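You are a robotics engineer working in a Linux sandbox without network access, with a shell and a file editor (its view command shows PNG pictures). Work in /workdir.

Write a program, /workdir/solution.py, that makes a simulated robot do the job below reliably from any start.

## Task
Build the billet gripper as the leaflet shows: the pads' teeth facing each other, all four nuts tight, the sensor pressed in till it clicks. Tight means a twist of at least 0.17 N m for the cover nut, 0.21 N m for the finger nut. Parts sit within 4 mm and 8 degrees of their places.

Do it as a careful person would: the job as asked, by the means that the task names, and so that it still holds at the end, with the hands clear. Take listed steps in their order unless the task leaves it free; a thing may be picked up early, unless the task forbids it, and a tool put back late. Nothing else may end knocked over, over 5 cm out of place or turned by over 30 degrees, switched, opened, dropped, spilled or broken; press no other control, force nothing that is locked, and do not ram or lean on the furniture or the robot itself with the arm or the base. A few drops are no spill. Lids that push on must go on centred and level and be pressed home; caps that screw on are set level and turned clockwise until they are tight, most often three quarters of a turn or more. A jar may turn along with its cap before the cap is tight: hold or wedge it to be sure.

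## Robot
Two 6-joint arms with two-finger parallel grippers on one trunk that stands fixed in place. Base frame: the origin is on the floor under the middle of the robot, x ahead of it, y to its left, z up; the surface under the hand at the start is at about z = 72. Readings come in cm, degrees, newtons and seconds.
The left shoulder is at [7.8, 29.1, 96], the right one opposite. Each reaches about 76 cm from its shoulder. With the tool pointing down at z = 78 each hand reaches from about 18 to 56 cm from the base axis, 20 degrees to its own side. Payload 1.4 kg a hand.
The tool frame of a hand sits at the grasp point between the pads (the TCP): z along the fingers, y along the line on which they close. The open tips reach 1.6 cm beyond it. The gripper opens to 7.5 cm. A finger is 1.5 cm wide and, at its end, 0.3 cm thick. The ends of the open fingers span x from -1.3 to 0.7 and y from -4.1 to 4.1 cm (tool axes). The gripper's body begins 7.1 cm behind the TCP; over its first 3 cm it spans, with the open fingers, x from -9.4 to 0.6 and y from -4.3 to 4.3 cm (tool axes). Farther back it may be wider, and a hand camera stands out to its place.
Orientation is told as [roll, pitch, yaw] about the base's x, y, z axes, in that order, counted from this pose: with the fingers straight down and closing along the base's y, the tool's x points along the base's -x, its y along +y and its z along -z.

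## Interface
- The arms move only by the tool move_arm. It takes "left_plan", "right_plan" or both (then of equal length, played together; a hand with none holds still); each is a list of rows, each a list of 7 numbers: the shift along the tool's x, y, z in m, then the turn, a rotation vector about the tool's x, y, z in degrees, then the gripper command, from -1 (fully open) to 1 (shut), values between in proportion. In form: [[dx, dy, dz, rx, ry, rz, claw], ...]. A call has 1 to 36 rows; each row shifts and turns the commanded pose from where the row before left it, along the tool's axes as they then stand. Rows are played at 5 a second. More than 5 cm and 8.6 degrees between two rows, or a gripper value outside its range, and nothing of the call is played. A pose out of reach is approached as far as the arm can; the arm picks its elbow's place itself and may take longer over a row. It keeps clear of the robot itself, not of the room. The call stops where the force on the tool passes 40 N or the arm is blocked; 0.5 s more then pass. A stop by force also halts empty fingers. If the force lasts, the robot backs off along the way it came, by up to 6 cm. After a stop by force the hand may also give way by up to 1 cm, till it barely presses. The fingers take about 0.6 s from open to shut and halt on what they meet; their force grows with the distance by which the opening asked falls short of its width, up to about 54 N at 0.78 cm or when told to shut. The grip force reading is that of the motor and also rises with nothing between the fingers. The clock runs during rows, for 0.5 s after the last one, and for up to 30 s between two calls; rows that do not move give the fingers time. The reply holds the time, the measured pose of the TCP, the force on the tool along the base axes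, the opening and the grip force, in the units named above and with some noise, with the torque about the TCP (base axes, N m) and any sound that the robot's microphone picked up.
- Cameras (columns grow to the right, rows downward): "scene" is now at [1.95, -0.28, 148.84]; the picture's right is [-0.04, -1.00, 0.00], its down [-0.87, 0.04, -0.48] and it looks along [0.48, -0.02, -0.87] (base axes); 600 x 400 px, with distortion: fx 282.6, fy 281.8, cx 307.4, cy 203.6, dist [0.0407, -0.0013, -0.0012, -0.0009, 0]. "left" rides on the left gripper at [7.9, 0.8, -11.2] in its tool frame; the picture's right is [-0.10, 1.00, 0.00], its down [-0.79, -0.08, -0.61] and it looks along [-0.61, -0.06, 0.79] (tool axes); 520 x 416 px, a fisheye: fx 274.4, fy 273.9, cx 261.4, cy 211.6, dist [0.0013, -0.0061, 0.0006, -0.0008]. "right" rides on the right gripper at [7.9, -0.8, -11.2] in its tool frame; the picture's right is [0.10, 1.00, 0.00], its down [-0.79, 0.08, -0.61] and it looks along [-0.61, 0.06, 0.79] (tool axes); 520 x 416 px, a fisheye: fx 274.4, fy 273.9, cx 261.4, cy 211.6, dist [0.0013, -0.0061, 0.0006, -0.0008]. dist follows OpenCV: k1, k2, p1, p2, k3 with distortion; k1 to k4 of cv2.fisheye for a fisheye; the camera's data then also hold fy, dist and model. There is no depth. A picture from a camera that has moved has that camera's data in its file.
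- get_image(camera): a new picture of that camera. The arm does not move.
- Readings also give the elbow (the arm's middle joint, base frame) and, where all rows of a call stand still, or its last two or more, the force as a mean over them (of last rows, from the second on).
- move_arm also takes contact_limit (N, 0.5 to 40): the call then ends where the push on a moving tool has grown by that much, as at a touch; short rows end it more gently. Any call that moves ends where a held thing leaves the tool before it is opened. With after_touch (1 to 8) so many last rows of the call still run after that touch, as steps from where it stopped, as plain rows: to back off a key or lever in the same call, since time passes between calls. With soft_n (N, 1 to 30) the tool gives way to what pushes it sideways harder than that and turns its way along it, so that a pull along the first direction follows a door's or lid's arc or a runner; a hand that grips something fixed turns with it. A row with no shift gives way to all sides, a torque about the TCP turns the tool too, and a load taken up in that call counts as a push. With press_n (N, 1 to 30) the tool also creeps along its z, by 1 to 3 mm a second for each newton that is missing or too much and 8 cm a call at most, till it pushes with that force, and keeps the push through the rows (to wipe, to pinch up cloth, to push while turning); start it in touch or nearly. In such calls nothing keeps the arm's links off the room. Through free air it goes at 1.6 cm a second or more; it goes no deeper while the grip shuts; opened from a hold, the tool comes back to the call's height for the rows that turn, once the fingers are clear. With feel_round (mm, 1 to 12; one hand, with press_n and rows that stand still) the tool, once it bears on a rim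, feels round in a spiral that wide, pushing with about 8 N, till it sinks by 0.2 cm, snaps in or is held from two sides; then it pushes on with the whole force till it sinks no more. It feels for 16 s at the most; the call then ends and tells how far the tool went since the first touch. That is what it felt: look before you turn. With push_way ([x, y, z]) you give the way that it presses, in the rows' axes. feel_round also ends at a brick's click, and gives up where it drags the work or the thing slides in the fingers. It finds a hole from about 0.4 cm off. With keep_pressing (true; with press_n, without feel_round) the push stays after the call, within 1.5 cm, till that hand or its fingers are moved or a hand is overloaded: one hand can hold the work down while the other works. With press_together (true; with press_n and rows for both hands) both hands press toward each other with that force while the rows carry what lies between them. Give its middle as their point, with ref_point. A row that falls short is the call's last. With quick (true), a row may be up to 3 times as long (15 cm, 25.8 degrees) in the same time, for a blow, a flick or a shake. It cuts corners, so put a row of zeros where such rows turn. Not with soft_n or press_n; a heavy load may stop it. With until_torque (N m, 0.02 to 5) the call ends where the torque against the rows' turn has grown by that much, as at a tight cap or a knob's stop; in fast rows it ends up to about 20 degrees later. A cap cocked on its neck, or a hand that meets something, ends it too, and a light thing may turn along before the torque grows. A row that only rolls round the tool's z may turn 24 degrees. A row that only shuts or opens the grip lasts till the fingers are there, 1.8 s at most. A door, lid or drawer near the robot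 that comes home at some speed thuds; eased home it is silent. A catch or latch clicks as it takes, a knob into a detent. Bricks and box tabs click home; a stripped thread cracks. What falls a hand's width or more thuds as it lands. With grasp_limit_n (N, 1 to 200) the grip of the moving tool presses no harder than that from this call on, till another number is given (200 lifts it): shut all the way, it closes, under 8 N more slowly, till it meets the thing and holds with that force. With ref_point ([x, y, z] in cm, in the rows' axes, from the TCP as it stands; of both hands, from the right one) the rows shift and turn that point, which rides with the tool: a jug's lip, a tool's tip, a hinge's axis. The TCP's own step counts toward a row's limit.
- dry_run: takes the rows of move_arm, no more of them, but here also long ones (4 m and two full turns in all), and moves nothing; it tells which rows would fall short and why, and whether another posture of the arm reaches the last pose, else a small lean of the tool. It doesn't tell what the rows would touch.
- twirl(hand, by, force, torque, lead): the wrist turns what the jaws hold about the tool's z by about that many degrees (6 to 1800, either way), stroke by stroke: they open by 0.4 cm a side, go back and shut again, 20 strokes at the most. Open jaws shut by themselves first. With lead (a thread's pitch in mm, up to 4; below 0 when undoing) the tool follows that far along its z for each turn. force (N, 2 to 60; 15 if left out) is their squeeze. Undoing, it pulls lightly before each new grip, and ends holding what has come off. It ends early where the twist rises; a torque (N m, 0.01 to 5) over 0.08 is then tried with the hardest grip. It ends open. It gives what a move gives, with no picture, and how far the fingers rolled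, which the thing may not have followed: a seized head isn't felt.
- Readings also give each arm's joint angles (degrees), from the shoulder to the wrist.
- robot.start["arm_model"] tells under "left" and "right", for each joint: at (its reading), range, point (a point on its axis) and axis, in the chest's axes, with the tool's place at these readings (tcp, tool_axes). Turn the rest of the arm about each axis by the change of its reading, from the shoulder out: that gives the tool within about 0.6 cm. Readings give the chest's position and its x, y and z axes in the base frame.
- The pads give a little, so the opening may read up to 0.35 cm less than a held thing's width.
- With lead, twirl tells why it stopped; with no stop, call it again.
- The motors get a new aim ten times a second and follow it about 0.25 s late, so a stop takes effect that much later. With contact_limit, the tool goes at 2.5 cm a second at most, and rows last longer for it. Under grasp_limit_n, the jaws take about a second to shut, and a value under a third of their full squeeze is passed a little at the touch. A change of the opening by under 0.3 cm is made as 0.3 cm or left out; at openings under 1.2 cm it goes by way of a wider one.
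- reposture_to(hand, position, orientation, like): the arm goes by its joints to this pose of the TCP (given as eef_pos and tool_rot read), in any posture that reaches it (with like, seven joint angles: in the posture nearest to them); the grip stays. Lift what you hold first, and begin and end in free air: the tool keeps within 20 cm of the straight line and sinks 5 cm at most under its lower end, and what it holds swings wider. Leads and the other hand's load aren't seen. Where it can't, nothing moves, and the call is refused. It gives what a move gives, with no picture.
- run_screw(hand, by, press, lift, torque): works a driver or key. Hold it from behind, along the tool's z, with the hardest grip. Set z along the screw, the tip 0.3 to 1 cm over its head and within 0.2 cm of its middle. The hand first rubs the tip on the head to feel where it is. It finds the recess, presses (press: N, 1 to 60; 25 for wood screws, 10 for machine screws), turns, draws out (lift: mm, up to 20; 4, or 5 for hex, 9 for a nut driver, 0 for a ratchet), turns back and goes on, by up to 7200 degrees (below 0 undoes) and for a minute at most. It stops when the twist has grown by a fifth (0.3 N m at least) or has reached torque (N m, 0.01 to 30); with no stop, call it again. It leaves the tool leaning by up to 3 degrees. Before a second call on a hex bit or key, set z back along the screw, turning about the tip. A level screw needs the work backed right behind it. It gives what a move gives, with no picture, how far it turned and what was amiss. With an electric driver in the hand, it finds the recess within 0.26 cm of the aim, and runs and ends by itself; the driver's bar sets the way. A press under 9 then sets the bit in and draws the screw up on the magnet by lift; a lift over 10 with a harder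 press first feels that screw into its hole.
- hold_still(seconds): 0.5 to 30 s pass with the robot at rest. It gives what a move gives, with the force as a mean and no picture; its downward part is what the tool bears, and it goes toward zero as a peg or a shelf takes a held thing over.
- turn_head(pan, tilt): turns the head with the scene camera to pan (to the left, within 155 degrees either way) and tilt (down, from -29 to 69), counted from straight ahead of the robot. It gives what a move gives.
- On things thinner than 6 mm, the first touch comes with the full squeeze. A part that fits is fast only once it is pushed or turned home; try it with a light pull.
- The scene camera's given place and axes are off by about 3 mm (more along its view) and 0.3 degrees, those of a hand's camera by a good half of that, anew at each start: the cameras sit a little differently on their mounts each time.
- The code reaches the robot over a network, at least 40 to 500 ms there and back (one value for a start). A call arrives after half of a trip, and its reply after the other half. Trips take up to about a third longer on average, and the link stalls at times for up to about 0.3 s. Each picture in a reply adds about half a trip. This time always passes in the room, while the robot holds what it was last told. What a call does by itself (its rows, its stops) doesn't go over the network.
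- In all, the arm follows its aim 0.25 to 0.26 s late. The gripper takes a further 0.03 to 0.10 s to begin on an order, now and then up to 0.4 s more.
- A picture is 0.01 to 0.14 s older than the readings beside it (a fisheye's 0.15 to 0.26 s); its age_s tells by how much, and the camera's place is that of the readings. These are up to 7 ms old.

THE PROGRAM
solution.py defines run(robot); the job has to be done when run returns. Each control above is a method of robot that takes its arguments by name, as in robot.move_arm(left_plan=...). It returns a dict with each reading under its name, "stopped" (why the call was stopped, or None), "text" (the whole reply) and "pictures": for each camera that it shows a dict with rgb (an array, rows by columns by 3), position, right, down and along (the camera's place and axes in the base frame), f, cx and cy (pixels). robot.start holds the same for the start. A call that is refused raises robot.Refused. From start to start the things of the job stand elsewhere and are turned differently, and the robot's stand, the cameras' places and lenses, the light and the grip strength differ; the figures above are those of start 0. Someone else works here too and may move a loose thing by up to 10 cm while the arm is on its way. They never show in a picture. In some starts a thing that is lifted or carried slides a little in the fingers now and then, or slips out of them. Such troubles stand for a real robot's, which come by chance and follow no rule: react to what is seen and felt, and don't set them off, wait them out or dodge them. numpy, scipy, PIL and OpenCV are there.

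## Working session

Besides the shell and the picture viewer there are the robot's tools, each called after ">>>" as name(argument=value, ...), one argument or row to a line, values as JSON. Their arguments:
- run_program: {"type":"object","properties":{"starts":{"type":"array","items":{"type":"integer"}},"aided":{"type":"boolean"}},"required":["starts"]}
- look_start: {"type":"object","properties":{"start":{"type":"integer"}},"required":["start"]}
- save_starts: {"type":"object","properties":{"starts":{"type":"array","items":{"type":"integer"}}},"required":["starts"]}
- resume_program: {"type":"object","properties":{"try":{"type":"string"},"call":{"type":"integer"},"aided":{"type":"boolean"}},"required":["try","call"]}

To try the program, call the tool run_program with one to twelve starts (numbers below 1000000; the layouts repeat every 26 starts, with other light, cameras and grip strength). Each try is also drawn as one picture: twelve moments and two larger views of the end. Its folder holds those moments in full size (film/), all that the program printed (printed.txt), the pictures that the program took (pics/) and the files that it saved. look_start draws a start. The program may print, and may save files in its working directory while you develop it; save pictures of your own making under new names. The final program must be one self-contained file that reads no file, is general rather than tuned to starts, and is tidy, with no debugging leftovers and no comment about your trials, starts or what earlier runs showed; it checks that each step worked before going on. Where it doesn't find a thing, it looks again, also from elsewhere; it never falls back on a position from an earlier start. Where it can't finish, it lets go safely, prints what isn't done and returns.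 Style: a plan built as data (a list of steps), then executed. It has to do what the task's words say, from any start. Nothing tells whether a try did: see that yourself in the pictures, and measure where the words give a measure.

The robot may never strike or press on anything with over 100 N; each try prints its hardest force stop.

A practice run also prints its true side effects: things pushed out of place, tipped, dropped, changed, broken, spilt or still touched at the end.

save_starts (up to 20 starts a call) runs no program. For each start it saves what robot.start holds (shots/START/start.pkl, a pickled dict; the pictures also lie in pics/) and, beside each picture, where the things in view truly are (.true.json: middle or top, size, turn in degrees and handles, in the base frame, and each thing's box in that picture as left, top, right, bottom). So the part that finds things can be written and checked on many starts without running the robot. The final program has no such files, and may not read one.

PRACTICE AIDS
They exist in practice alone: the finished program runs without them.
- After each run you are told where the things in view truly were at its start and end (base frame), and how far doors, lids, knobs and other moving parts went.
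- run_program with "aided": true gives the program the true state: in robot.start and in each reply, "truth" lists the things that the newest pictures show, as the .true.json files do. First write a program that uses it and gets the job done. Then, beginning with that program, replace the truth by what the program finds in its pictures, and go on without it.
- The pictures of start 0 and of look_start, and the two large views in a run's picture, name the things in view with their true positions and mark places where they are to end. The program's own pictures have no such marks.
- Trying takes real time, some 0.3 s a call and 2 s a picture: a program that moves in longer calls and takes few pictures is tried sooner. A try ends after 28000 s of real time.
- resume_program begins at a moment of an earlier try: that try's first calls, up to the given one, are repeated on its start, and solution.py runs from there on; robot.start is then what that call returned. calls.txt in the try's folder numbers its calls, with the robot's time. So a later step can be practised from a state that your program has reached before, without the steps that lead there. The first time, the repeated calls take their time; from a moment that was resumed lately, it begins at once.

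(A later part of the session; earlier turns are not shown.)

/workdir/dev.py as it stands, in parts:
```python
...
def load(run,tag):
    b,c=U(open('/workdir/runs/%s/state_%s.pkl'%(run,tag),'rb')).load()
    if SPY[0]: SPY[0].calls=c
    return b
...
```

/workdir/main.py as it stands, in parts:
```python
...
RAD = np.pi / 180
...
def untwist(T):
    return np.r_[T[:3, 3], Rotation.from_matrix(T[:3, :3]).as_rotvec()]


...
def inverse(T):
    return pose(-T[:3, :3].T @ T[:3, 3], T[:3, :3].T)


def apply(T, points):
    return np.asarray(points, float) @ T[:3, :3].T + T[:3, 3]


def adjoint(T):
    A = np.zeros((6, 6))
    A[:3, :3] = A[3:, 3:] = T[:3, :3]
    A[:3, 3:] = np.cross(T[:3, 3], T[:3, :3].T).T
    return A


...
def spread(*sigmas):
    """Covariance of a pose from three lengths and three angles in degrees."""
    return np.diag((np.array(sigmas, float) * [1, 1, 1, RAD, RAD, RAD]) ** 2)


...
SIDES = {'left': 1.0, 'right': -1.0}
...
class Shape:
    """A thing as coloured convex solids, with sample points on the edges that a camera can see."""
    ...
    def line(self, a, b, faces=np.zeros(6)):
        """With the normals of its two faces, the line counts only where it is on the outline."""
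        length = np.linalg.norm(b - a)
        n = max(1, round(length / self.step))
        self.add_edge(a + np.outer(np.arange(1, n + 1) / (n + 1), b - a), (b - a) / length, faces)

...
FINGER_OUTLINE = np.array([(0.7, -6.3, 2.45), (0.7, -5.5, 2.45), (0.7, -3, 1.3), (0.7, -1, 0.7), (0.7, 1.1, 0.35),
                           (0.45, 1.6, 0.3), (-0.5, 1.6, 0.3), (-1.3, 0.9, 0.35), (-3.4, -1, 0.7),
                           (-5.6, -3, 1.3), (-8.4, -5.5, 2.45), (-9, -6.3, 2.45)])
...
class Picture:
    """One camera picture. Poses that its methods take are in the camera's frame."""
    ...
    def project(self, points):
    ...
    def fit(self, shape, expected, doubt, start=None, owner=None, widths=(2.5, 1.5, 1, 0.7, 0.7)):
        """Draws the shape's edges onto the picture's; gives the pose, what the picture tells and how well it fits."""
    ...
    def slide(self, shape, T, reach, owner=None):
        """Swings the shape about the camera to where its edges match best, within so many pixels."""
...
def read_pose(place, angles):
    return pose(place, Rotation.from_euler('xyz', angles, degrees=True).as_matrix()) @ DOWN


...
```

```bash
cd /workdir && cat src/6_look.py dev.py solution.py build.sh; cat t9.py; cat t7.py
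```

```text
# ---------------------------------------------------------------- looking and getting about

class Bench:
    """The work place: what stands where, how to look at it, and how to get a hand there."""

    def __init__(self, robot):
        self.robot, self.knowledge = robot, Knowledge()
        self.arms = [Arm(robot, name, self.knowledge) for name in SIDES]
        self.housing, self.top, self.allowed, self.wall = None, None, None, []
        for arm in self.arms:
            arm.mount = inverse(arm.told) @ Picture(self.photo(arm.name)).told
            arm.resync()

    def photo(self, camera):
        return self.robot.get_image(camera=camera)['pictures'][camera]

    def other(self, arm):
        return self.arms[arm is self.arms[0]]

    def loose(self, kind=None):
        return [thing for thing in self.knowledge.things
                if not thing.fitted and thing.holder is None and kind in (None, thing.kind)]

    def obstacles(self, *without):
        things = [thing for thing in self.knowledge.things if thing.holder is None and thing not in without]
        return Obstacles(things, self.wall, TABLE if self.housing is None else self.housing.pose[2, 3])

    # -------- pictures

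    def picture(self, arm):
        """A new picture from a hand's camera, or from the head's for None."""
        picture = Picture(self.photo(arm.name if arm else 'scene'))
        picture.arm = arm
        return picture

    def camera(self, picture):
        return self.knowledge.camera(picture.arm, picture)[0]

    def screen(self, picture, loose=True):
        """Notes what may block the picture's view: the arms and the things known so far."""
        back = inverse(self.camera(picture))
        picture.screens = [(thing, thing.kind.shape, back @ thing.world(), 0.08) for thing in self.knowledge.things
                           if loose or thing.fitted or thing.holder]
        for arm in self.arms:
            picture.screens.append((None, gripper_shape(arm.opening), back @ arm.tool(), 0.15 if picture.arm else 2))
            if arm is not picture.arm:
                picture.screens.append((None, arm.shape(), back, 0.5))
        picture.screens.append((None, SHELF, back, 0.5))

    def measure(self, picture, thing, least=0.45):
        """Fits a thing's edges near where it is expected and learns from that; tells whether it was there."""
        self.screen(picture)
        shape = thing.kind.shape
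        expected, H, doubt = self.knowledge.expect(picture.arm, picture, thing)
        points, pixels, _, weights = picture.outline(shape, expected, thing)
        if weights.sum() < 10:
            return None
        motion = picture.motion(expected, points, pixels)
        blur = np.sqrt(np.einsum('nij,jk,nik->n', motion, doubt, motion).mean())
        fits = [picture.fit(shape, expected, doubt, None, thing, (2.5, 1.5, 1, 0.7, 0.7)[2 if blur < 1.2 else 0:])]
        if blur > 2:
            start = picture.slide(shape, expected, int(min(3 * blur, 45)), thing)
            fits.append(picture.fit(shape, expected, doubt, start, thing, (4, 2.5, 1.5, 1, 0.7, 0.7)[1 if blur < 6 else 0:]))
        fit = max(fits, key=lambda fit: fit.quality)
        away = untwist(inverse(expected) @ fit.pose)
        surprise = np.sqrt(away @ np.linalg.solve(doubt, away))
        trace('measure', picture, thing, fit, blur, surprise)
        if fit.quality < least or surprise > 6:
            return False
        self.knowledge.learn(expected, H, doubt, fit)
        return True

    def look(self, arm, *things):
        """Takes a picture and measures the housing, where it is near, and these things in it."""
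        picture = self.picture(arm)
        if np.linalg.norm(self.camera(picture)[:3, 3] - self.housing.centre()) < 38:
            self.measure(picture, self.housing)
        return picture, [self.measure(picture, thing) for thing in things]

    def take_stock(self, picture, centre=None, radius=None):
        """Replaces what is known of the loose things in view by what the picture shows."""
        self.screen(picture, loose=False)
        camera = self.camera(picture)
        view = TopView(picture, camera, self.top, centre, radius)
        inside = np.ones(EXTENT, bool) if centre is None else np.linalg.norm((places() - centre)[..., :2], axis=2) < radius - 3
        known = self.loose()
        for find in view.find(PARTS + (BLOCK,), self.allowed & inside):
            where = apply(find.pose, find.kind.middle)
            clear = picture.shows(apply(inverse(camera) @ find.pose, find.kind.shape.points)).mean()
            twins = [thing for thing in known if thing.kind is find.kind
                     and np.linalg.norm(thing.centre() - where) < 2 + find.kind.size.max() / 4]
            if twins:
                known.remove(twins[0])
                if clear < 0.6 or (twins[0].verified and not picture.arm and np.linalg.norm(twins[0].centre() - where) < 1):
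                    continue
            elif find.score < 0.45 or len(self.knowledge.things) >= 24:
                continue
            thing = twins[0] if twins else self.knowledge.add(find.kind, find.pose)
            self.put(thing, find.pose)
            thing.score = find.score
            thing.verified = bool(picture.arm) and np.linalg.norm(camera[:3, 3] - where) < 30 and clear > 0.6
        for thing in known:
            where, points = thing.centre(), apply(inverse(camera) @ thing.pose, thing.kind.shape.points)
            near = centre is None or np.linalg.norm((where - centre)[:2]) < radius - 3 - thing.kind.size.max() / 2
            if near and picture.shows(points).mean() > 0.8 and (picture.arm or thing.kind is not BLOCK):
                self.knowledge.things.remove(thing)

    def put(self, thing, T, slack=0.6):
        """Notes that a thing rests on the table in the way that is nearest to this pose."""
        rest = max(thing.kind.rests, key=lambda rest: rest[2, 2] * T[2, 2] if thing.kind.spins == ROUND and len(thing.kind.rests) > 1
                   else rest[2, :3] @ T[2, :3])
        axis = 0 if abs(rest[2, 2]) > 0.9 else 2
        heading = (np.arctan2(T[1, axis], T[0, axis]) - np.arctan2(rest[1, axis], rest[0, axis])) / RAD
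        laid = shift(z=self.housing.pose[2, 3]) @ turn('z', heading if thing.kind.period(rest) else 0) @ rest
        laid = shift(*(apply(T, thing.kind.middle) - apply(laid, thing.kind.middle))[:2]) @ laid
        self.knowledge.lay(thing, laid, spread(slack, slack, 0.03, 0.1, 0.1, 8 * slack), self.housing)

    # -------- the head's view

    def face(self, point):
        self.robot.turn_head(pan=float(np.arctan2(point[1], point[0]) / RAD),
                             tilt=float(min(np.arctan2(149 - TABLE, np.hypot(*point[:2])) / RAD, 68)))
        self.knowledge.head_moved()

    def find_housing(self):
        for target in (None, (52, 0), (40, -35), (40, 35), (15, -50), (15, 50)):
            if target:
                self.face(target)
            picture = self.picture(None)
            self.screen(picture)
            finds = TopView(picture, picture.told).find([HOUSING])
            if finds and finds[0].score > 0.5:
                self.housing = self.knowledge.add(HOUSING, finds[0].pose)
                self.housing.fitted = True
                self.knowledge.lay(self.housing, finds[0].pose, spread(1, 1, 0.2, 0.02, 0.02, 2))
                return
        raise Trouble('the housing is nowhere to be seen')

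    def map_table(self, picture):
        """Finds the extent of the table top and the leaflet that stands on it."""
        self.screen(picture, loose=False)
        view = TopView(picture, self.camera(picture))
        back, left, _ = np.moveaxis(apply(inverse(self.housing.pose), places()), -1, 0)
        paper = ((view.colours['white'] > 0.5) & (back > 7) & (back < 60) & (np.abs(left) < 38)).astype(np.uint8)
        outlines, _ = cv2.findContours(cv2.morphologyEx(paper, cv2.MORPH_CLOSE, disc(3)), cv2.RETR_EXTERNAL, cv2.CHAIN_APPROX_SIMPLE)
        cv2.drawContours(paper, outlines, -1, 1, -1)
        paper &= cv2.dilate(cv2.morphologyEx(paper, cv2.MORPH_OPEN, disc(15)), disc(8))
        if paper.any():
            spots = cv2.convexHull(np.argwhere(paper))[:, 0]
            fill(paper, spots, 1)
            self.wall = [np.c_[CORNER + spots * CELL, np.full(len(spots), TABLE + 32)]]
        near = (np.abs(back) < 36) & (np.abs(left) < 56)
        bare = cv2.morphologyEx((view.colours['table'] > 0.5).astype(np.uint8), cv2.MORPH_OPEN, disc(6))
        top = np.zeros_like(bare)
        fill(top, np.argwhere((bare > 0) & near & (paper == 0)), 1)
        self.top = (top > 0) & (paper == 0) & (view.seen > 0)
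        self.allowed = near & (cv2.erode(paper, disc(10)) == 0) & ((cv2.dilate(top, disc(10)) > 0) | (view.seen == 0))

    def survey(self):
        """With the arms out of the way, sees from the head where everything is."""
        for arm in self.arms:
            self.park(arm)
        if self.housing is None:
            self.find_housing()
            self.face(apply(self.housing.pose, (-5, 0, 0)))
        picture = self.picture(None)
        self.measure(picture, self.housing, 0.3)
        if self.top is None:
            self.map_table(picture)
        self.take_stock(picture)

    # -------- moving

    def raised(self, arm, T, height):
        """The pose lifted to a height, and drawn in towards the shoulder as far as the reach demands."""
        inward = shoulder(arm.side)[:2] - T[:2, 3]
        for back in np.arange(0, 20, 0.5):
            higher = shift(*(back * inward / np.linalg.norm(inward)), max(height - T[2, 3], 0)) @ T
            if arm.room_at(higher) > 1.5:
                return higher
        return T

    def apart(self, arm, q):
        """The least distance between the two arms' middle lines, with this one at q."""
        lines = [np.linspace(ends[[0, 1, 2, 3, 4, 4]], ends[[1, 2, 3, 4, 5, 6]], 5).reshape(-1, 3)
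                 for ends in (arm.links(q), self.other(arm).links())]
        return np.linalg.norm(lines[0][:, None] - lines[1], axis=2).min()

    def travel(self, arm, goal, wait=2):
        """Takes the tool to a pose in free air, over the obstacles but no higher than they demand."""
        obstacles, start = self.obstacles(), arm.tool()
        carried = np.zeros((0, 3)) if arm.load is None else apply(arm.load.pose, arm.load.kind.shape.points[::3])
        routes = [[self.raised(arm, T, max(start[2, 3], goal[2, 3]) + rise) for T in (start, goal)]
                  for rise in (0, 2, 4, 7, 10, 14, 18, 23)]
        home = aim(shoulder(arm.side) + (28, 0, 4), 0, 10)
        routes += [[self.raised(arm, start, height), home, self.raised(arm, goal, height)] for height in (92, 100)]
        best = None
        for route in routes:
            corners = [arm.true_joints()] + [joints(arm.side, T) for T in route + [goal]]
            if not np.isfinite(corners).all():
                continue
            legs = [np.linspace(a, b, 2 + int(np.abs(b - a).max() / 1.5)) for a, b in zip(corners, corners[1:])]
            tools = [np.array([forward(arm.side, q) for q in leg]) for leg in legs]
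            near = gap(start, goal)
            margin, height = (0.4, 0.3) if near[0] < 2.5 and near[1] < 12 else (1.2, 1.0)
            spare = obstacles.clearance(np.vstack(tools[1:-1]), arm.opening, margin, carried).min() - height
            for leg, end in ((tools[0], 0), (tools[-1], -1)):
                heights = obstacles.clearance(leg, arm.opening, 0.2, carried)
                spare = min(spare, heights.min() - min(heights[end], 0.3) + 0.2)
            if best is None or spare > best[0]:
                best = spare, corners, np.vstack(legs)
            if spare >= 0:
                break
        if best is None or best[0] < -0.8:
            raise Trouble('no free way for the %s hand' % arm.name)
        if min(self.apart(arm, q) for q in best[2][::3]) < 13 and not self.other(arm).parked:
            self.park(self.other(arm))
        readings = [arm.q] + [q - arm.error(q) for q in best[1][1:]]
        arm.parked = False
        why = arm.play(*(arm.lead(b, a) for a, b in zip(readings, readings[1:]) if np.abs(b - a).max() > 0.05),
                       pace=1.0 if arm.load is None else 0.6, wait=wait)
        if why:
            raise Trouble('the %s hand was stopped on its way: %s' % (arm.name, why))
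        if np.abs(arm.command - arm.q).max() > 3:
            arm.resync()

    def park(self, arm):
        if not arm.parked:
            arm.parked = True
            self.travel(arm, aim((22, 54 * arm.side, 99), 55 * arm.side, 0), wait=0)
            arm.parked = True

    def viewpoints(self, arm, point, distance, margin=3.0):
        """Tool poses from which the hand's camera sees a point from this far, with the cost of each."""
        ahead = (7.9 - 0.37 * distance, 0, 0.93 * distance - 11.2)
        tools = np.array([aim(point, heading, tilt) @ shift(*ahead @ -np.eye(3))
                          for heading in range(-180, 180, 10) for tilt in range(-30, 51, 10)])
        costs = posture_cost(arm, tools, 0)
        costs[self.obstacles().clearance(tools, WIDEST, margin) < margin] = np.inf
        return tools[np.isfinite(costs)], costs[np.isfinite(costs)]

    def calibrate(self, arm):
        """Looks at the housing from several sides, which teaches the filter the arm's errors."""
        point = apply(self.housing.pose, (0, 0, 4))
        tools, costs = (np.concatenate(parts) for parts in zip(*(self.viewpoints(arm, point, d, 4.0) for d in (22, 28, 34))))
        angles, chosen = joints(arm.side, tools), []
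        for _ in range(min(7, len(tools))):
            novelty = np.min([np.linalg.norm((angles - angles[k]) * [1, 1, 1, 1, 1, 0.6], axis=1) for k in chosen] or [0 * costs], 0)
            distance = np.linalg.norm(tools[:, :3, 3] - point, axis=1)
            chosen.append(int(np.argmax(novelty - 6 * costs - 1.5 * distance)))
        seen = 0
        while chosen:
            k = chosen.pop(int(np.argmin([np.abs(angles[k] - arm.q).max() for k in chosen])) if seen else 0)
            self.travel(arm, tools[k])
            seen += bool(self.measure(self.picture(arm), self.housing))
        if len(tools) and seen < 3:
            raise Trouble('the %s hand\'s camera does not find the housing' % arm.name)

"""development helpers: tracing, drawing, state saving"""
import sys,pickle,time,os,traceback
import main
from main import *
np.set_printoptions(precision=2,suppress=True,linewidth=220)
class Spy:
    def __init__(s,robot): s._r=robot; s.calls=0; s.start=robot.start; s.Refused=robot.Refused; s.truth=None; s.npic=0; s.time=0
    def __getattr__(s,n):
        if n.startswith('_'): raise AttributeError(n)
        f=getattr(s._r,n)
        def g(**k):
            r=f(**k); s.calls+=1; s.npic+=n=='get_image'; s.time=r.get('time',s.time)
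            if r.get('truth'): s.truth=r['truth']
            extra=[l for l in r['text'].split('\n') if not l.startswith(('left','right','chest','head','time'))]
            if extra and n!='get_image': print('   #%d %s: %s'%(s.calls,n,extra))
            return r
        return g
SPY=[None]; SAVE=[True]
def overlay(picture,items,size=420,gain=1.4):
    a=np.clip(255*(picture.rgb[:,:,::-1]/255.*gain)**0.8,0,255).astype(np.uint8)
    U=np.vstack([picture.outline(sh,T,o)[1] for sh,T,o in items]+[np.zeros((0,2))]); h,w=a.shape[:2]
    c=(max(0,int(U[:,0].min())-14),max(0,int(U[:,1].min())-14),min(w,int(U[:,0].max())+14),min(h,int(U[:,1].max())+14)) if len(U) else (0,0,w,h)
    k=size/max(c[2]-c[0],c[3]-c[1]); a=cv2.resize(a[c[1]:c[3],c[0]:c[2]],None,fx=k,fy=k,interpolation=cv2.INTER_CUBIC)
    for u in (U-c[:2]+.5)*k-.5: cv2.circle(a,(int(u[0]*16),int(u[1]*16)),13,(0,0,255),-1,cv2.LINE_AA,4)
    return a[::-1,::-1].copy() if picture.fisheye else a
def trace(what,*a):
    c=SPY[0].calls if SPY[0] else 0
    if what=='measure':
        picture,thing,fit,blur,surprise=a
        if SPY[0] and picture.arm:
            with open('meas.pkl','ab') as f: pickle.dump(dict(c=c,arm=picture.arm.name,q=picture.arm.q,cmd=picture.arm.command,mount=picture.arm.mount,kind=thing.kind.name,held=thing.holder and thing.holder.name,T=fit.pose,told=fit.told,quality=fit.quality,npic=SPY[0].npic),f)
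        print('  #%d %s sees %s%s q%.2f n%d blur %.1f surprise %.1f'%(c,picture.arm.name[0] if picture.arm else 'head',thing.kind.name,'(held)' if thing.holder else '',fit.quality,fit.amount,blur,surprise))
        if SAVE[0]:
            os.makedirs('m',exist_ok=True); im=overlay(picture,[(thing.kind.shape,fit.pose,thing)]); cv2.putText(im,'%d q%.2f'%(c,fit.quality),(3,14),0,.5,(0,255,255),1); cv2.imwrite('m/%04d_%s.jpg'%(c,thing.kind.name.replace(' ','')),im)
    else: print('#%d'%c,what,*[np.round(x,2) if isinstance(x,(float,np.floating)) else x for x in a])
main.trace=trace
def spy(robot): SPY[0]=Spy(robot); return SPY[0]
KINDS={k.name:k for k in PARTS+(HOUSING,BLOCK)}
class P(pickle.Pickler):
    def persistent_id(s,o):
        if isinstance(o,Kind): return o.name
        if isinstance(o,Spy): return 'robot'
class U(pickle.Unpickler):
    def persistent_load(s,i): return SPY[0] if i=='robot' else KINDS[i]
def save(b,tag):
    with open('state_%s.pkl'%tag,'wb') as f: P(f).dump((b,SPY[0].calls))
    print('== saved',tag,'at call',SPY[0].calls,'time',SPY[0].time,'real %.0f'%(time.time()-T0))
def load(run,tag):
    b,c=U(open('/workdir/runs/%s/state_%s.pkl'%(run,tag),'rb')).load()
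    if SPY[0]: SPY[0].calls=c
    return b
def heading(T,k=0): return np.arctan2(T[1,k],T[0,k])/RAD
def stock(b):
    print('stock:','; '.join('%s %.2f %s %.0f'%(t.kind.name,t.score,t.centre().round(1),heading(t.world(),2*(t.kind is SENSOR))) for t in b.knowledge.things))
T0=time.time()

def meas(run):
    out=[]
    with open('/workdir/runs/%s/meas.pkl'%run,'rb') as f:
        while True:
            try: out.append(pickle.load(f))
            except EOFError: return out
import sys; sys.path.insert(0,'/workdir')
from dev import *
def run(robot):
    robot=spy(robot); b=Bench(robot); b.survey(); stock(b); save(b,'survey')
    for a in b.arms:
        b.calibrate(a); b.park(a); print(b.knowledge.errors[a.slot].reshape(5,6), np.sqrt(np.diag(b.knowledge.doubt))[a.slot].reshape(5,6)[[0,4]])
    print(b.housing.pose); save(b,'cal')
cat /workdir/src/[0-9]*.py > /workdir/main.py
python /workdir/chk.py
from dev import *
import ds
SAVE[0]=False
L=ds.load('006_start0')
class R: pass
r=R(); r.start=pickle.load(open('shots/0/start.pkl','rb'))
b=Bench.__new__(Bench); b.knowledge=Knowledge(); b.arms=[Arm(r,n,b.knowledge) for n in SIDES]; b.wall=[]
A={a.name:a for a in b.arms}
for a in b.arms: a.mount=inverse(a.told)@Picture(r.start['pictures'][a.name]).told
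b.housing=b.knowledge.add(HOUSING,shift(51,-1,72)); b.housing.fitted=True; b.knowledge.lay(b.housing,b.housing.pose,spread(1,1,.2,.02,.02,2))
main.trace=lambda w,p,t,f,bl,s: print('q%.2f blur %.1f sur %.1f'%(f.quality,bl,s),end=' ')
for i,e in enumerate(L):
    if 25<i<45 or i>69: continue
    for a in b.arms: a.note(e['r']); a.command=joints(a.side,pose(*e['cmd'][a.name]))
    p=Picture(e['pic']); p.arm=A.get(e['h']); b.measure(p,b.housing); K=b.knowledge
    print(i,b.housing.pose[:3,3],'%.2f'%heading(b.housing.pose),np.sqrt(np.diag(K.doubt))[b.housing.slot]*[1,1,1,57,57,57],K.errors[p.arm.slot][[0,1,2,3,4,5,24,25,26]] if p.arm else '')
import pickle,sys,json,time
from main import *
from tr import truth
NM={'wedge piston':PISTON,'cover plate':COVER,'jaw slider':SLIDER,'gripper finger':FINGER,'toothed pad':PAD,'cover nut':COVER_NUT,'finger nut':FINGER_NUT,'jaw sensor':SENSOR}
H=pickle.load(open('H.pkl','rb'))
def at(x,y,z,a): return shift(x,y,z)@turn('z',a)
SEATS=[(PISTON,at(0,0,2.6,0),4.4)]+[(SLIDER,at(0,g*3.95,4.45,90),2.4) for g in(1,-1)]+[(COVER,at(0,0,6.46,90),4)]+[(COVER_NUT,at(0,g*8.62,7.46,0),1.5) for g in(1,-1)]+[(FINGER,at(-3.96,g*3.95,7.5,-90),3) for g in(1,-1)]+[(FINGER_NUT,at(0,g*3.95,9,0),1.5) for g in(1,-1)]+[(PAD,at(-7.655,g*3.54,8.05,-90*g),1.6) for g in(1,-1)]+[(SENSOR,at(-4.09,-8.22,4.08,0),2.2)]
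class R: pass
for i in map(int,sys.argv[1:]):
    r=R(); r.start=pickle.load(open(f'shots/{i}/start.pkl','rb')); K=Knowledge(); arms=[Arm(r,n,K) for n in SIDES]
    h=H[i].copy(); h[2,3]=72; K.add(HOUSING,h); K.add(BLOCK,h@shift(-4.3,-33)); t0=time.time()
    for t in truth(i):
        if t['name'] in NM: k=NM[t['name']]; K.add(k,at(*t['centre'][:2],72,t['yaw']-90*(k is SENSOR))@k.rests[0])
    out=[]
    for k,S,rise in SEATS:
        c=[t for t in K.things if t.kind is k and not t.fitted]
        if not c: out.append(k.name+' unseen'); K.add(k,h@S).fitted=True; continue
        t=c[0]; ob=Obstacles([o for o in K.things if o is not t],[],72)
        p=plan_carry(k,t.pose,h@S,rise,[],arms,ob)
        if p is None or p.cost>7:
            sp=[apply(h,(x,y,0)) for x in(-14,-22) for y in(-24,-12,0,12,24)]+[apply(h,(0,y,0)) for y in(-24,24)]
            rel=[at(*s,a)@k.rests[0] for s in sp for a in (range(0,k.period(k.rests[0]),20) or [0])]
            p=plan_carry(k,t.pose,h@S,rise,rel,arms,ob)
        if p is None:
            a=[site_costs(k,[t.pose],a,grasps(k),ob,3)[0].min() for a in arms]; b=[site_costs(k,[h@S],a,grasps(k),ob,rise+.5)[0].min() for a in arms]
            o2=Obstacles([o for o in K.things if o.fitted or o.kind in(HOUSING,BLOCK)],[],72); c=[site_costs(k,[t.pose],a,grasps(k),o2,2.5)[0].min() for a in arms]; out.append('**%s NONE src %.1f (alone %.1f) seat %.1f at %s r%.0f yaw%.0f rel%s**'%(k.name,min(a),min(c),min(b),t.centre()[:2].round(),min(np.hypot(*(t.centre()-shoulder(g))[:2]) for g in(1,-1)),np.arctan2(*t.pose[1::-1,2*(k is SENSOR)])/RAD,apply(inverse(h),t.centre())[:2].round()))
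        elif p.cost>6: out.append('%s%s%s%.0f/%.0f'%(k.name[0]+k.name[-1],p.arm.name[0].upper(),'' if p.final else '~',tilt_of(p.source.tool),p.cost)+('(g%.1f)'%p.grasp.grip.cost if p.grasp.grip.cost>1.9 else ''))
        t.pose=h@S; t.fitted=True
    print(i,' '.join(out),'%.0fs'%(time.time()-t0))
```

```bash
cd /workdir && ls runs runs/010_start2 && cat runs/010_start2/printed.txt | cut -c1-400; cat tr.py; python -c "
import json,glob
for f in sorted(glob.glob('shots/2/pics/*scene*.true.json')): 
    for t in json.load(open(f)) if isinstance(json.load(open(f)),list) else json.load(open(f)).get('things',[]): print(t)
" | cut -c1-300
```

```text
runs:
003_start1
004_start0
005_start0
005_start1
006_start0
007_start0
008_start0
009_start2
010_start2

runs/010_start2:
calls.txt
film
film.png
m
pics
printed.txt
solution.py
state_cal.pkl
state_survey.pkl
  #9 head sees housing q0.75 n222 blur 5.4 surprise 1.0
stock: housing 1.00 [50.9  9.1 76.2] -0; finger nut 0.88 [40.3  0.7 72.7] 0; pad 0.87 [51.2 -7.9 72.7] -98; finger nut 0.86 [ 35.  -14.7  72.7] 0; cover nut 0.86 [37.7 17.8 72.6] 0; cover 0.85 [39.1 44.  72.4] 175; pad 0.85 [ 58.4 -28.1  72.7] -116; piston 0.83 [60.3 24.8 75.3] 0; cover nut 0.79 [62.4 12.1 72.6] 0; finger 0.77 [36.6 26.6 72.8] 140; slider 0.75 [ 38.1 -25.1  74.7] 49; finger 0.74 [
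== saved survey at call 9 time 9.4 real 10
  #11 l sees housing q0.70 n607 blur 29.5 surprise 2.9
  #13 l sees housing q0.71 n558 blur 4.0 surprise 4.0
  #15 l sees housing q0.70 n516 blur 3.0 surprise 1.3
  #17 l sees housing q0.69 n538 blur 2.8 surprise 3.0
  #19 l sees housing q0.72 n512 blur 3.4 surprise 2.4
  #21 l sees housing q0.75 n460 blur 1.9 surprise 3.2
  #23 l sees housing q0.75 n518 blur 1.5 surprise 2.4
[[-0.05  0.15  0.6   2.39  0.77  1.85]
 [ 0.   -0.01 -0.08  0.03 -0.26  0.01]
 [-0.17  0.01  0.03  0.05 -0.02 -0.03]
 [ 0.    0.    0.    0.    0.   -0.  ]
 [ 0.    0.02  0.68 -0.   -0.   -0.  ]] [[0.32 0.37 0.33 0.19 0.06 0.2 ]
 [0.04 0.05 0.05 0.   0.   0.  ]]
  #26 r sees housing q0.74 n592 blur 28.3 surprise 3.5
  #28 r sees housing q0.71 n564 blur 4.7 surprise 1.7
  #30 r sees housing q0.74 n477 blur 3.5 surprise 3.8
  #32 r sees housing q0.70 n360 blur 2.2 surprise 2.6
  #34 r sees housing q0.69 n333 blur 1.6 surprise 1.3
  #36 r sees housing q0.73 n551 blur 1.5 surprise 2.7
  #38 r sees housing q0.77 n509 blur 1.8 surprise 4.1
[[ 1.92 -0.57  0.18 -1.69  1.14 -0.33]
 [ 0.    0.04  0.01  0.09  0.23 -0.  ]
 [-0.02  0.06  0.12  0.08 -0.02  0.07]
 [-0.   -0.   -0.   -0.    0.   -0.  ]
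 [ 0.07  0.05  0.17 -0.    0.   -0.  ]] [[0.07 0.35 0.31 0.2  0.06 0.19]
 [0.05 0.06 0.05 0.   0.   0.  ]]
[[ 1.   -0.03  0.   50.46]
 [ 0.03  1.    0.   10.17]
 [-0.   -0.    1.   72.01]
 [ 0.    0.    0.    1.  ]]
== saved cal at call 39 time 80.7 real 40
import json,glob,pickle
def truth(i):
    out=[]
    for c in ('scene','left','right'):
        for t in json.load(open(f'shots/{i}/pics/000_{c}.true.json'))['things']:
            if not any(o['name']==t['name'] and o['centre']==t['centre'] for o in out): out.append(t)
    return out
{'name': 'wedge piston', 'centre': [60.2, 24.7, 75.4], 'size': [2.5, 2.5, 6.8], 'yaw': -122.0, 'tilt': 0, 'foot_top_z': [72.0, 78.8], 'box': [260, 151, 268, 169]}
{'name': 'cover plate', 'centre': [39.0, 44.0, 72.5], 'size': [20.0, 5.6, 1.0], 'yaw': 175.0, 'tilt': 0, 'foot_top_z': [72.0, 73.0], 'box': [154, 185, 203, 247]}
{'name': 'jaw slider', 'centre': [61.2, -0.6, 74.8], 'size': [4.9, 2.5, 5.6], 'yaw': 127.0, 'tilt': 0, 'foot_top_z': [72.0, 77.6], 'box': [334, 162, 352, 179]}
{'name': 'gripper finger', 'centre': [36.5, 26.5, 72.8], 'size': [2.8, 11.1, 1.7], 'yaw': 140.0, 'tilt': 0, 'foot_top_z': [72.0, 73.7], 'box': [224, 215, 253, 247]}
{'name': 'toothed pad', 'centre': [51.2, -8.0, 72.8], 'size': [3.0, 3.4, 1.6], 'yaw': -100.0, 'tilt': 0, 'foot_top_z': [72.0, 73.6], 'box': [357, 195, 371, 209]}
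{'name': 'jaw slider', 'centre': [38.3, -25.3, 74.8], 'size': [4.9, 2.5, 5.6], 'yaw': 48.0, 'tilt': 0, 'foot_top_z': [72.0, 77.6], 'box': [415, 242, 437, 262]}
{'name': 'gripper finger', 'centre': [56.8, 37.0, 72.8], 'size': [2.8, 11.1, 1.7], 'yaw': 106.0, 'tilt': 0, 'foot_top_z': [72.0, 73.7], 'box': [218, 169, 228, 184]}
{'name': 'toothed pad', 'centre': [58.5, -28.3, 72.8], 'size': [3.0, 3.4, 1.6], 'yaw': -116.0, 'tilt': 0, 'foot_top_z': [72.0, 73.6], 'box': [427, 184, 441, 199]}
{'name': 'cover nut', 'centre': [62.4, 12.1, 72.7], 'size': [2.4, 2.4, 1.4], 'yaw': 141.0, 'tilt': 0, 'foot_top_z': [72.0, 73.4], 'box': [300, 160, 307, 168]}
{'name': 'finger nut', 'centre': [35.1, -14.8, 72.7], 'size': [3.2, 3.2, 1.5], 'yaw': 116.0, 'tilt': 0, 'foot_top_z': [72.0, 73.5], 'box': [380, 250, 393, 263]}
{'name': 'cover nut', 'centre': [37.7, 17.7, 72.7], 'size': [2.4, 2.4, 1.4], 'yaw': 149.0, 'tilt': 0, 'foot_top_z': [72.0, 73.4], 'box': [265, 225, 273, 234]}
{'name': 'finger nut', 'centre': [40.3, 0.6, 72.7], 'size': [3.2, 3.2, 1.5], 'yaw': -36.0, 'tilt': 0, 'foot_top_z': [72.0, 73.5], 'box': [325, 225, 336, 237]}
{'name': 'jaw sensor', 'centre': [44.0, -14.4, 72.8], 'size': [1.7, 1.7, 5.1], 'yaw': -147.0, 'tilt': 94, 'foot_top_z': [71.8, 73.8], 'box': [377, 222, 395, 232]}
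{'name': 'short billet', 'centre': [39.8, -47.5, 73.6], 'size': [3.3, 7.0, 3.3], 'yaw': -87.0, 'tilt': 0, 'foot_top_z': [72.0, 75.3], 'box': [503, 244, 530, 275]}
{'name': 'short billet', 'centre': [39.8, -56.0, 73.6], 'size': [3.3, 7.0, 3.3], 'yaw': -94.0, 'tilt': 0, 'foot_top_z': [72.0, 75.3], 'box': [541, 252, 566, 280]}
{'name': 'short billet', 'centre': [52.8, -47.5, 73.6], 'size': [3.3, 7.0, 3.3], 'yaw': 88.0, 'tilt': 0, 'foot_top_z': [72.0, 75.3], 'box': [497, 201, 518, 230]}
```

```bash
cd /workdir && cat mont.py; cat > t10.py <<'E'
from dev import *
ims=[]
for i in (0,2):
    s=pickle.load(open(f'shots/{i}/start.pkl','rb'))
    for n in SIDES:
        p=Picture(s['pictures'][n]); told=read_pose(s[n+'_eef_pos'],s[n+'_tool_rot']); M=inverse(p.told)@told
        print(i,n,inverse(M)[:3,3],p.focal,p.centre,p.dist,s[n+'_opening'])
        a=np.clip(255*(p.rgb[:,:,::-1]/255.*1.4)**0.7,0,255).astype(np.uint8)
        a=cv2.resize(a,None,fx=3,fy=3,interpolation=cv2.INTER_CUBIC)
        for g in (1,-1):
            for k in (0,1):
                U=p.project(apply(M,[(x,g*(3.75+k*t),z) for x,z,t in FINGER_OUTLINE]))
                cv2.polylines(a,[np.round(((U+.5)*3-.5)*16).astype(np.int32)],False,(0,0,255) if k==0 else (0,255,0),1,cv2.LINE_AA,4)
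        ims.append(a[660:1248,300:1260])
cv2.imwrite('v/a.png',np.vstack([np.hstack(ims[:2]),np.hstack(ims[2:])]))
E
python t10.py
```

```text
import cv2, numpy as np, sys, glob
def mont(files,out,cols=3,scale=1.0,gain=1.0,rot=False,crop=None):
    ims=[]
    for f in files:
        im=cv2.imread(f) if isinstance(f,str) else f
        if crop: im=im[crop[1]:crop[3],crop[0]:crop[2]]
        if rot: im=im[::-1,::-1].copy()
        im=cv2.resize(im,None,fx=scale,fy=scale,interpolation=cv2.INTER_CUBIC if scale>1 else cv2.INTER_AREA)
        if gain!=1: im=np.clip(255*(im/255.*gain)**0.8,0,255).astype(np.uint8)
        if isinstance(f,str): cv2.putText(im,f.split('/')[-1][:-4],(4,14),0,0.5,(0,255,255),1)
        ims.append(im)
    h=max(i.shape[0] for i in ims); w=max(i.shape[1] for i in ims)
    ims=[cv2.copyMakeBorder(i,0,h-i.shape[0],0,w-i.shape[1],0) for i in ims]
    while len(ims)%cols: ims.append(np.zeros_like(ims[0]))
    cv2.imwrite(out,np.vstack([np.hstack(ims[i:i+cols]) for i in range(0,len(ims),cols)]))
0 left [  7.9    0.84 -11.27] [274.4 273.9] [261.4 211.6] [ 0.   -0.01  0.   -0.  ] 7.5
0 right [  7.88  -0.89 -11.22] [274.4 273.9] [261.4 211.6] [ 0.   -0.01  0.   -0.  ] 7.5
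2 left [  7.86   0.78 -11.26] [274.4 273.9] [261.4 211.6] [ 0.   -0.01  0.   -0.  ] 7.5
2 right [  7.99  -0.76 -11.23] [274.4 273.9] [261.4 211.6] [ 0.   -0.01  0.   -0.  ] 7.5
```

View /workdir/v/a.png

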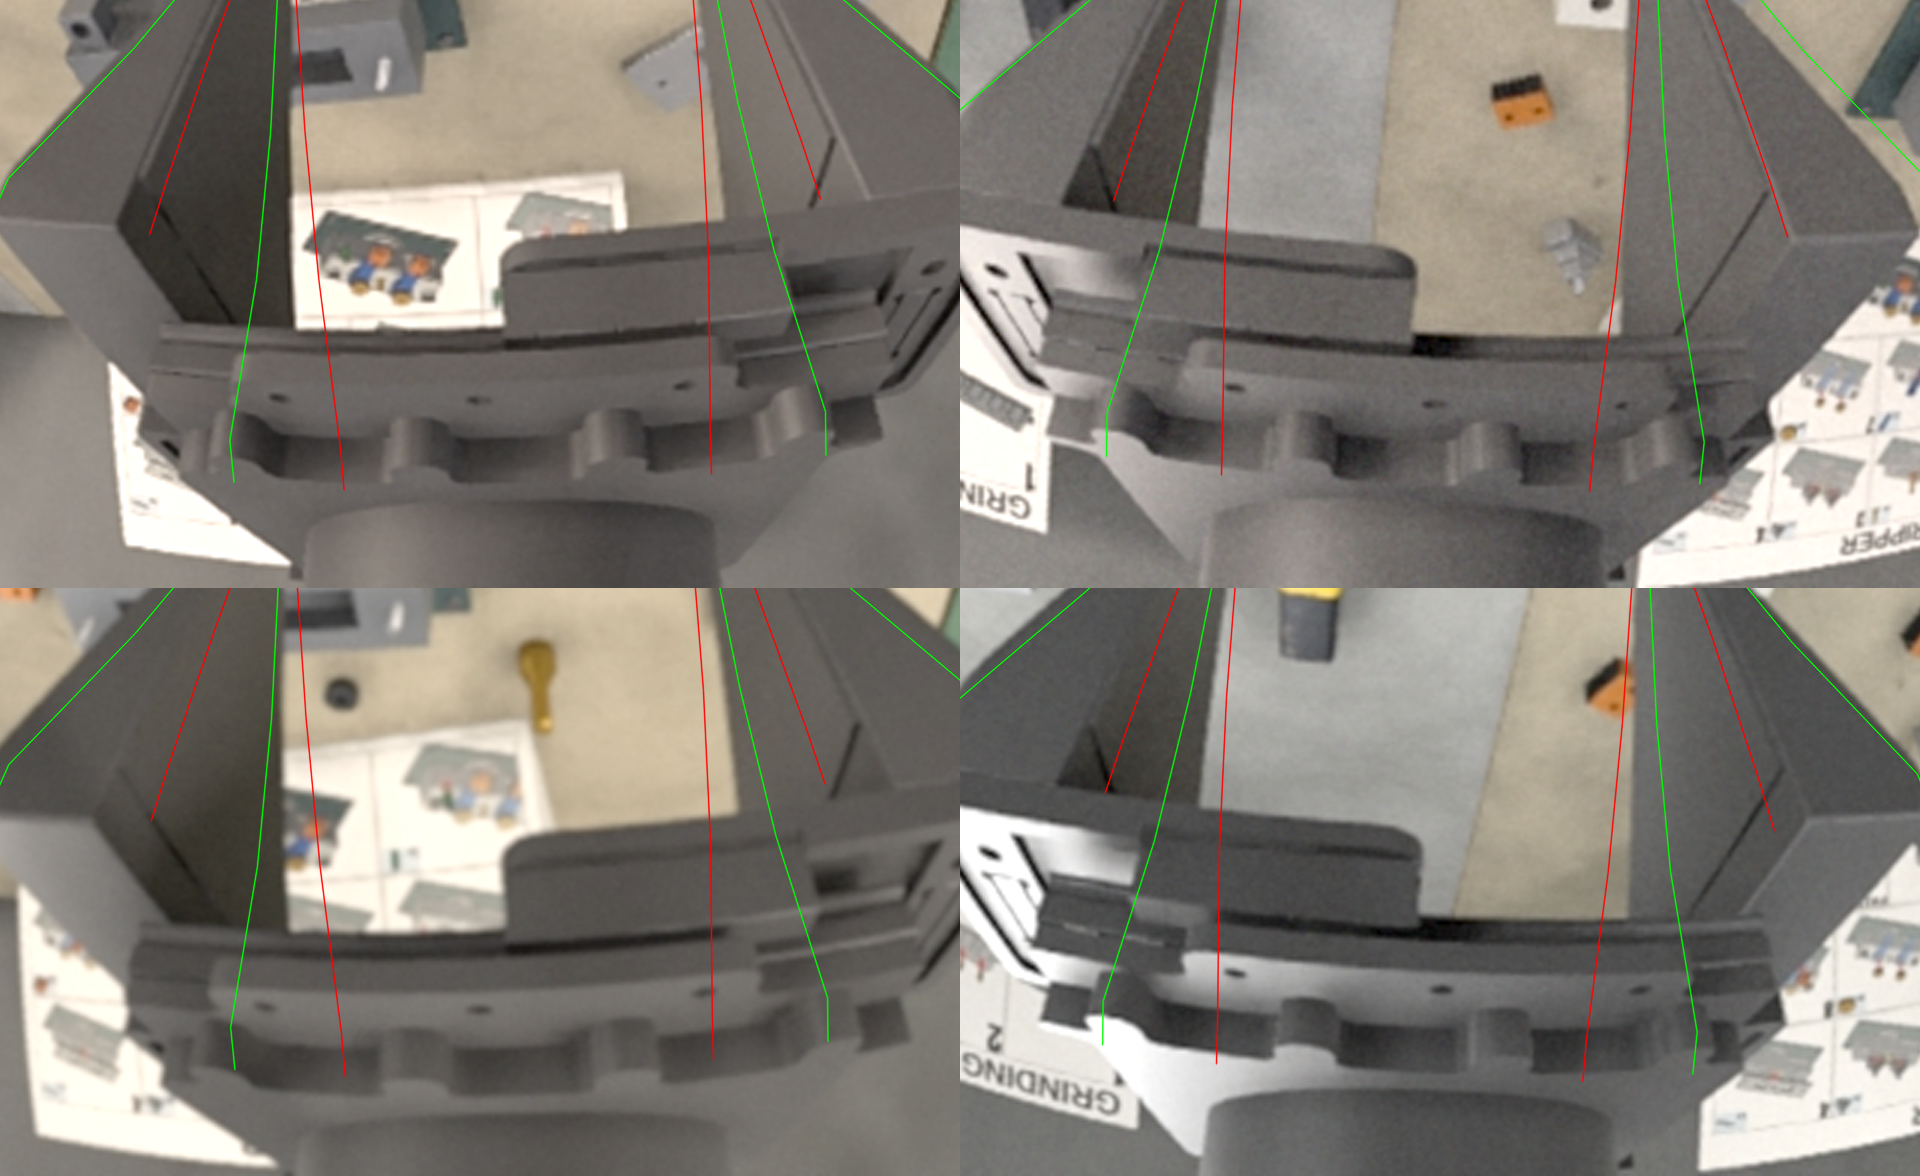

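```bash
cd /workdir && cat > t10.py <<'E'
from dev import *
rows=[]
for i in (0,2,3,4):
    s=pickle.load(open(f'shots/{i}/start.pkl','rb')); ims=[]
    for n in SIDES:
        p=Picture(s['pictures'][n]); told=read_pose(s[n+'_eef_pos'],s[n+'_tool_rot']); M=inverse(p.told)@told
        a=np.clip(255*(p.rgb[:,:,::-1]/255.*1.4)**0.7,0,255).astype(np.uint8)
        a=cv2.resize(a,None,fx=4,fy=4,interpolation=cv2.INTER_CUBIC)
        for g in (1,-1):
            for k in (0,1):
                U=p.project(apply(M,[(x,g*(3.75+k*t),z) for x,z,t in FINGER_OUTLINE]))
                cv2.polylines(a,[np.round(((U+.5)*4-.5)*16).astype(np.int32)],False,(0,0,255) if k==0 else (0,255,0),1,cv2.LINE_AA,4)
        ims.append(a[680:1000,600:1500])
    rows.append(np.hstack(ims))
cv2.imwrite('v/a.png',np.vstack(rows))
E
python t10.py
```

```text
(no output)
```

View /workdir/v/a.png

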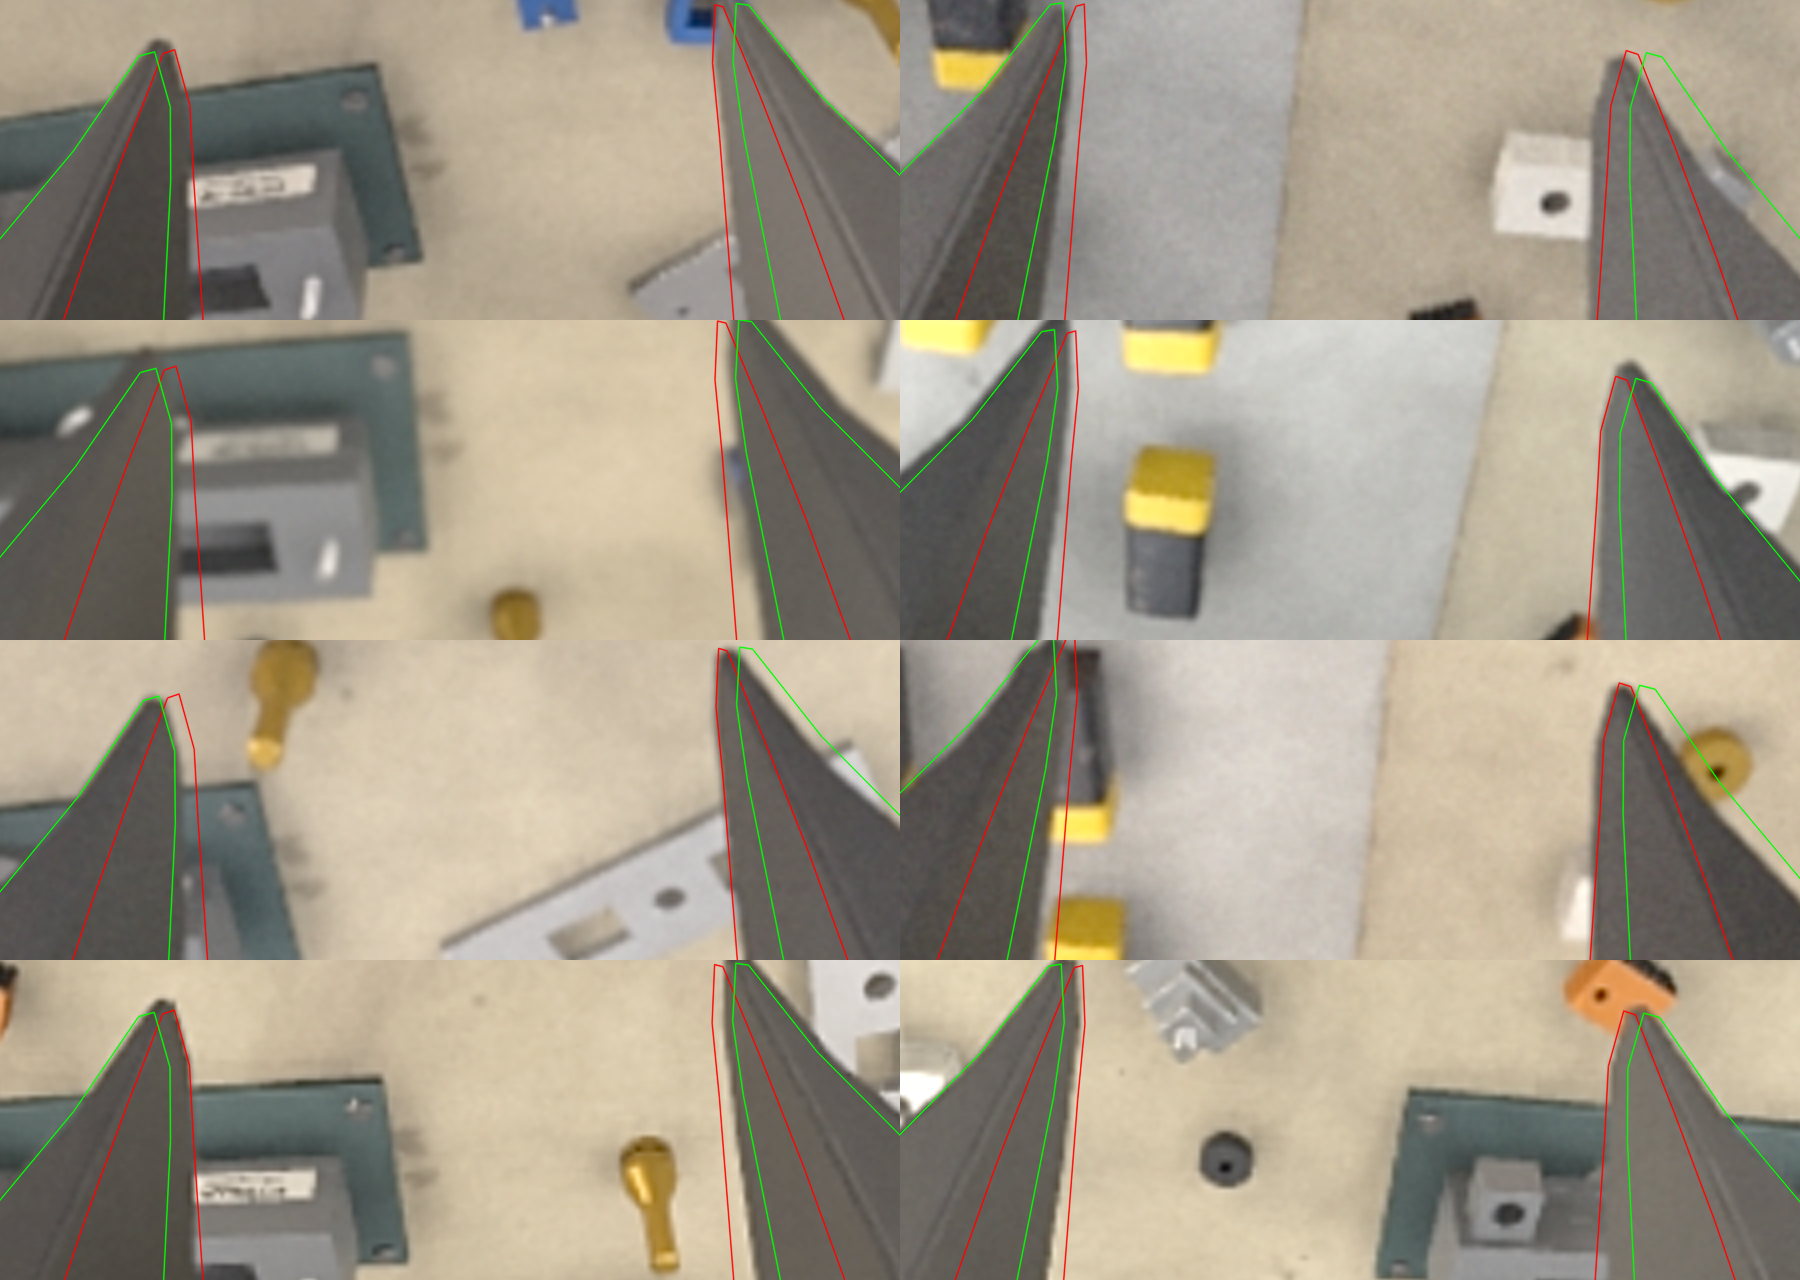

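```bash
cd /workdir && cat > t10.py <<'E'
from dev import *
from scipy.optimize import least_squares
PICS=[]
for i in range(26):
    s=pickle.load(open(f'shots/{i}/start.pkl','rb'))
    for n in SIDES:
        p=Picture(s['pictures'][n]); told=read_pose(s[n+'_eef_pos'],s[n+'_tool_rot']); PICS.append((i,n,p,inverse(p.told)@told))
for n in SIDES:
    V=np.array([untwist(inverse(M)) for i,m,p,M in PICS if m==n]); print(n,V.mean(0).round(4),V.std(0).round(3))
# polyline: inner edge (x,y-3.75,z) from far to tip, tip, outer edge
P0=np.array([(-5.6,0,-3),(-3.4,0,-1),(-1.3,0,.9),(-.45,0,1.6),(-.45,.3,1.6),(.45,.3,1.6),(.7,.35,1.1),(.7,.7,-1),(.7,1.3,-3)])
def shape(P):
    s=Shape(0.12)
    for g in (1,-1):
        Q=(P+[0,3.75,0])*[1,g,1]
        for a,b in zip(Q,Q[1:]): s.line(a,b)
    return s
sh=shape(P0); doubt=spread(.2,.2,.4,.2,.2,.2)
acc={}
E=[]
for i,n,p,M in PICS:
    A=adjoint(inverse(M)); D=A@doubt@A.T
    f=max([p.fit(sh,M,D,st,None,(4,2.5,1.5,1,.7,.7)) for st in (None,p.slide(sh,M,10))],key=lambda f:f.quality)
    e=untwist(M@inverse(f.pose)); E.append(np.r_[e[:3],e[3:]/RAD,f.quality])
    # rectify the picture onto the nominal view via fingertip-depth
    for g in (1,-1):
        c=np.array([0,g*3.9,.5]); u=p.project(apply(f.pose,c)); k=np.linalg.norm(apply(M,c))/np.linalg.norm(apply(f.pose,c))
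        u0=p.project(apply(M,c))
        gx,gy=np.meshgrid(np.arange(-25,25,.125),np.arange(-15,45,.125))
        im=cv2.remap(p.rgb,(u[0]+gx*k).astype('f'),(u[1]+gy*k).astype('f'),cv2.INTER_CUBIC)
        acc.setdefault((n,g),[]).append((im,p.project(apply(M,(P0+[0,3.75,0])*[1,g,1]))-u0))
E=np.array(E); print(E[:10]); print(E.mean(0),E.std(0))
out=[]
for k,v in acc.items():
    im=np.clip(np.median([a for a,_ in v],0)[:,:,::-1]*1.3,0,255).astype(np.uint8).copy(); U=(np.mean([u for _,u in v],0)+[25,15])*8
    cv2.polylines(im,[np.round(U*16).astype(np.int32)],False,(0,0,255),1,cv2.LINE_AA,4); out.append(im)
cv2.imwrite('v/a.png',np.hstack(out))
E
python t10.py
```

```text
left [  7.9    0.77 -11.28  -0.5   -0.55   1.6 ] [0.04 0.04 0.02 0.   0.   0.  ]
right [  7.89  -0.78 -11.23  -0.53  -0.48   1.42] [0.08 0.09 0.02 0.   0.   0.  ]
[[-0.   -0.06  0.33  0.26 -0.01  0.2   0.39]
 [ 0.22 -0.23  0.07  0.32  0.12 -0.08  0.41]
 [ 0.09 -0.18  0.16  0.44  0.02 -0.07  0.39]
 [ 0.16 -0.16  0.42  0.36  0.09  0.16  0.39]
 [ 0.04 -0.01  1.01  0.3  -0.03  0.11  0.32]
 [ 0.04 -0.01  0.41  0.32  0.   -0.19  0.4 ]
 [ 0.09 -0.3   0.57  0.37  0.09  0.25  0.38]
 [ 0.12 -0.2   0.19  0.34  0.1   0.22  0.45]
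 [-0.08 -0.07  0.48  0.32 -0.05  0.08  0.41]
 [ 0.01 -0.11  0.41  0.36  0.08 -0.04  0.39]]
[ 0.06 -0.12  0.37  0.35  0.02  0.03  0.41] [0.11 0.1  0.26 0.06 0.06 0.15 0.03]
```

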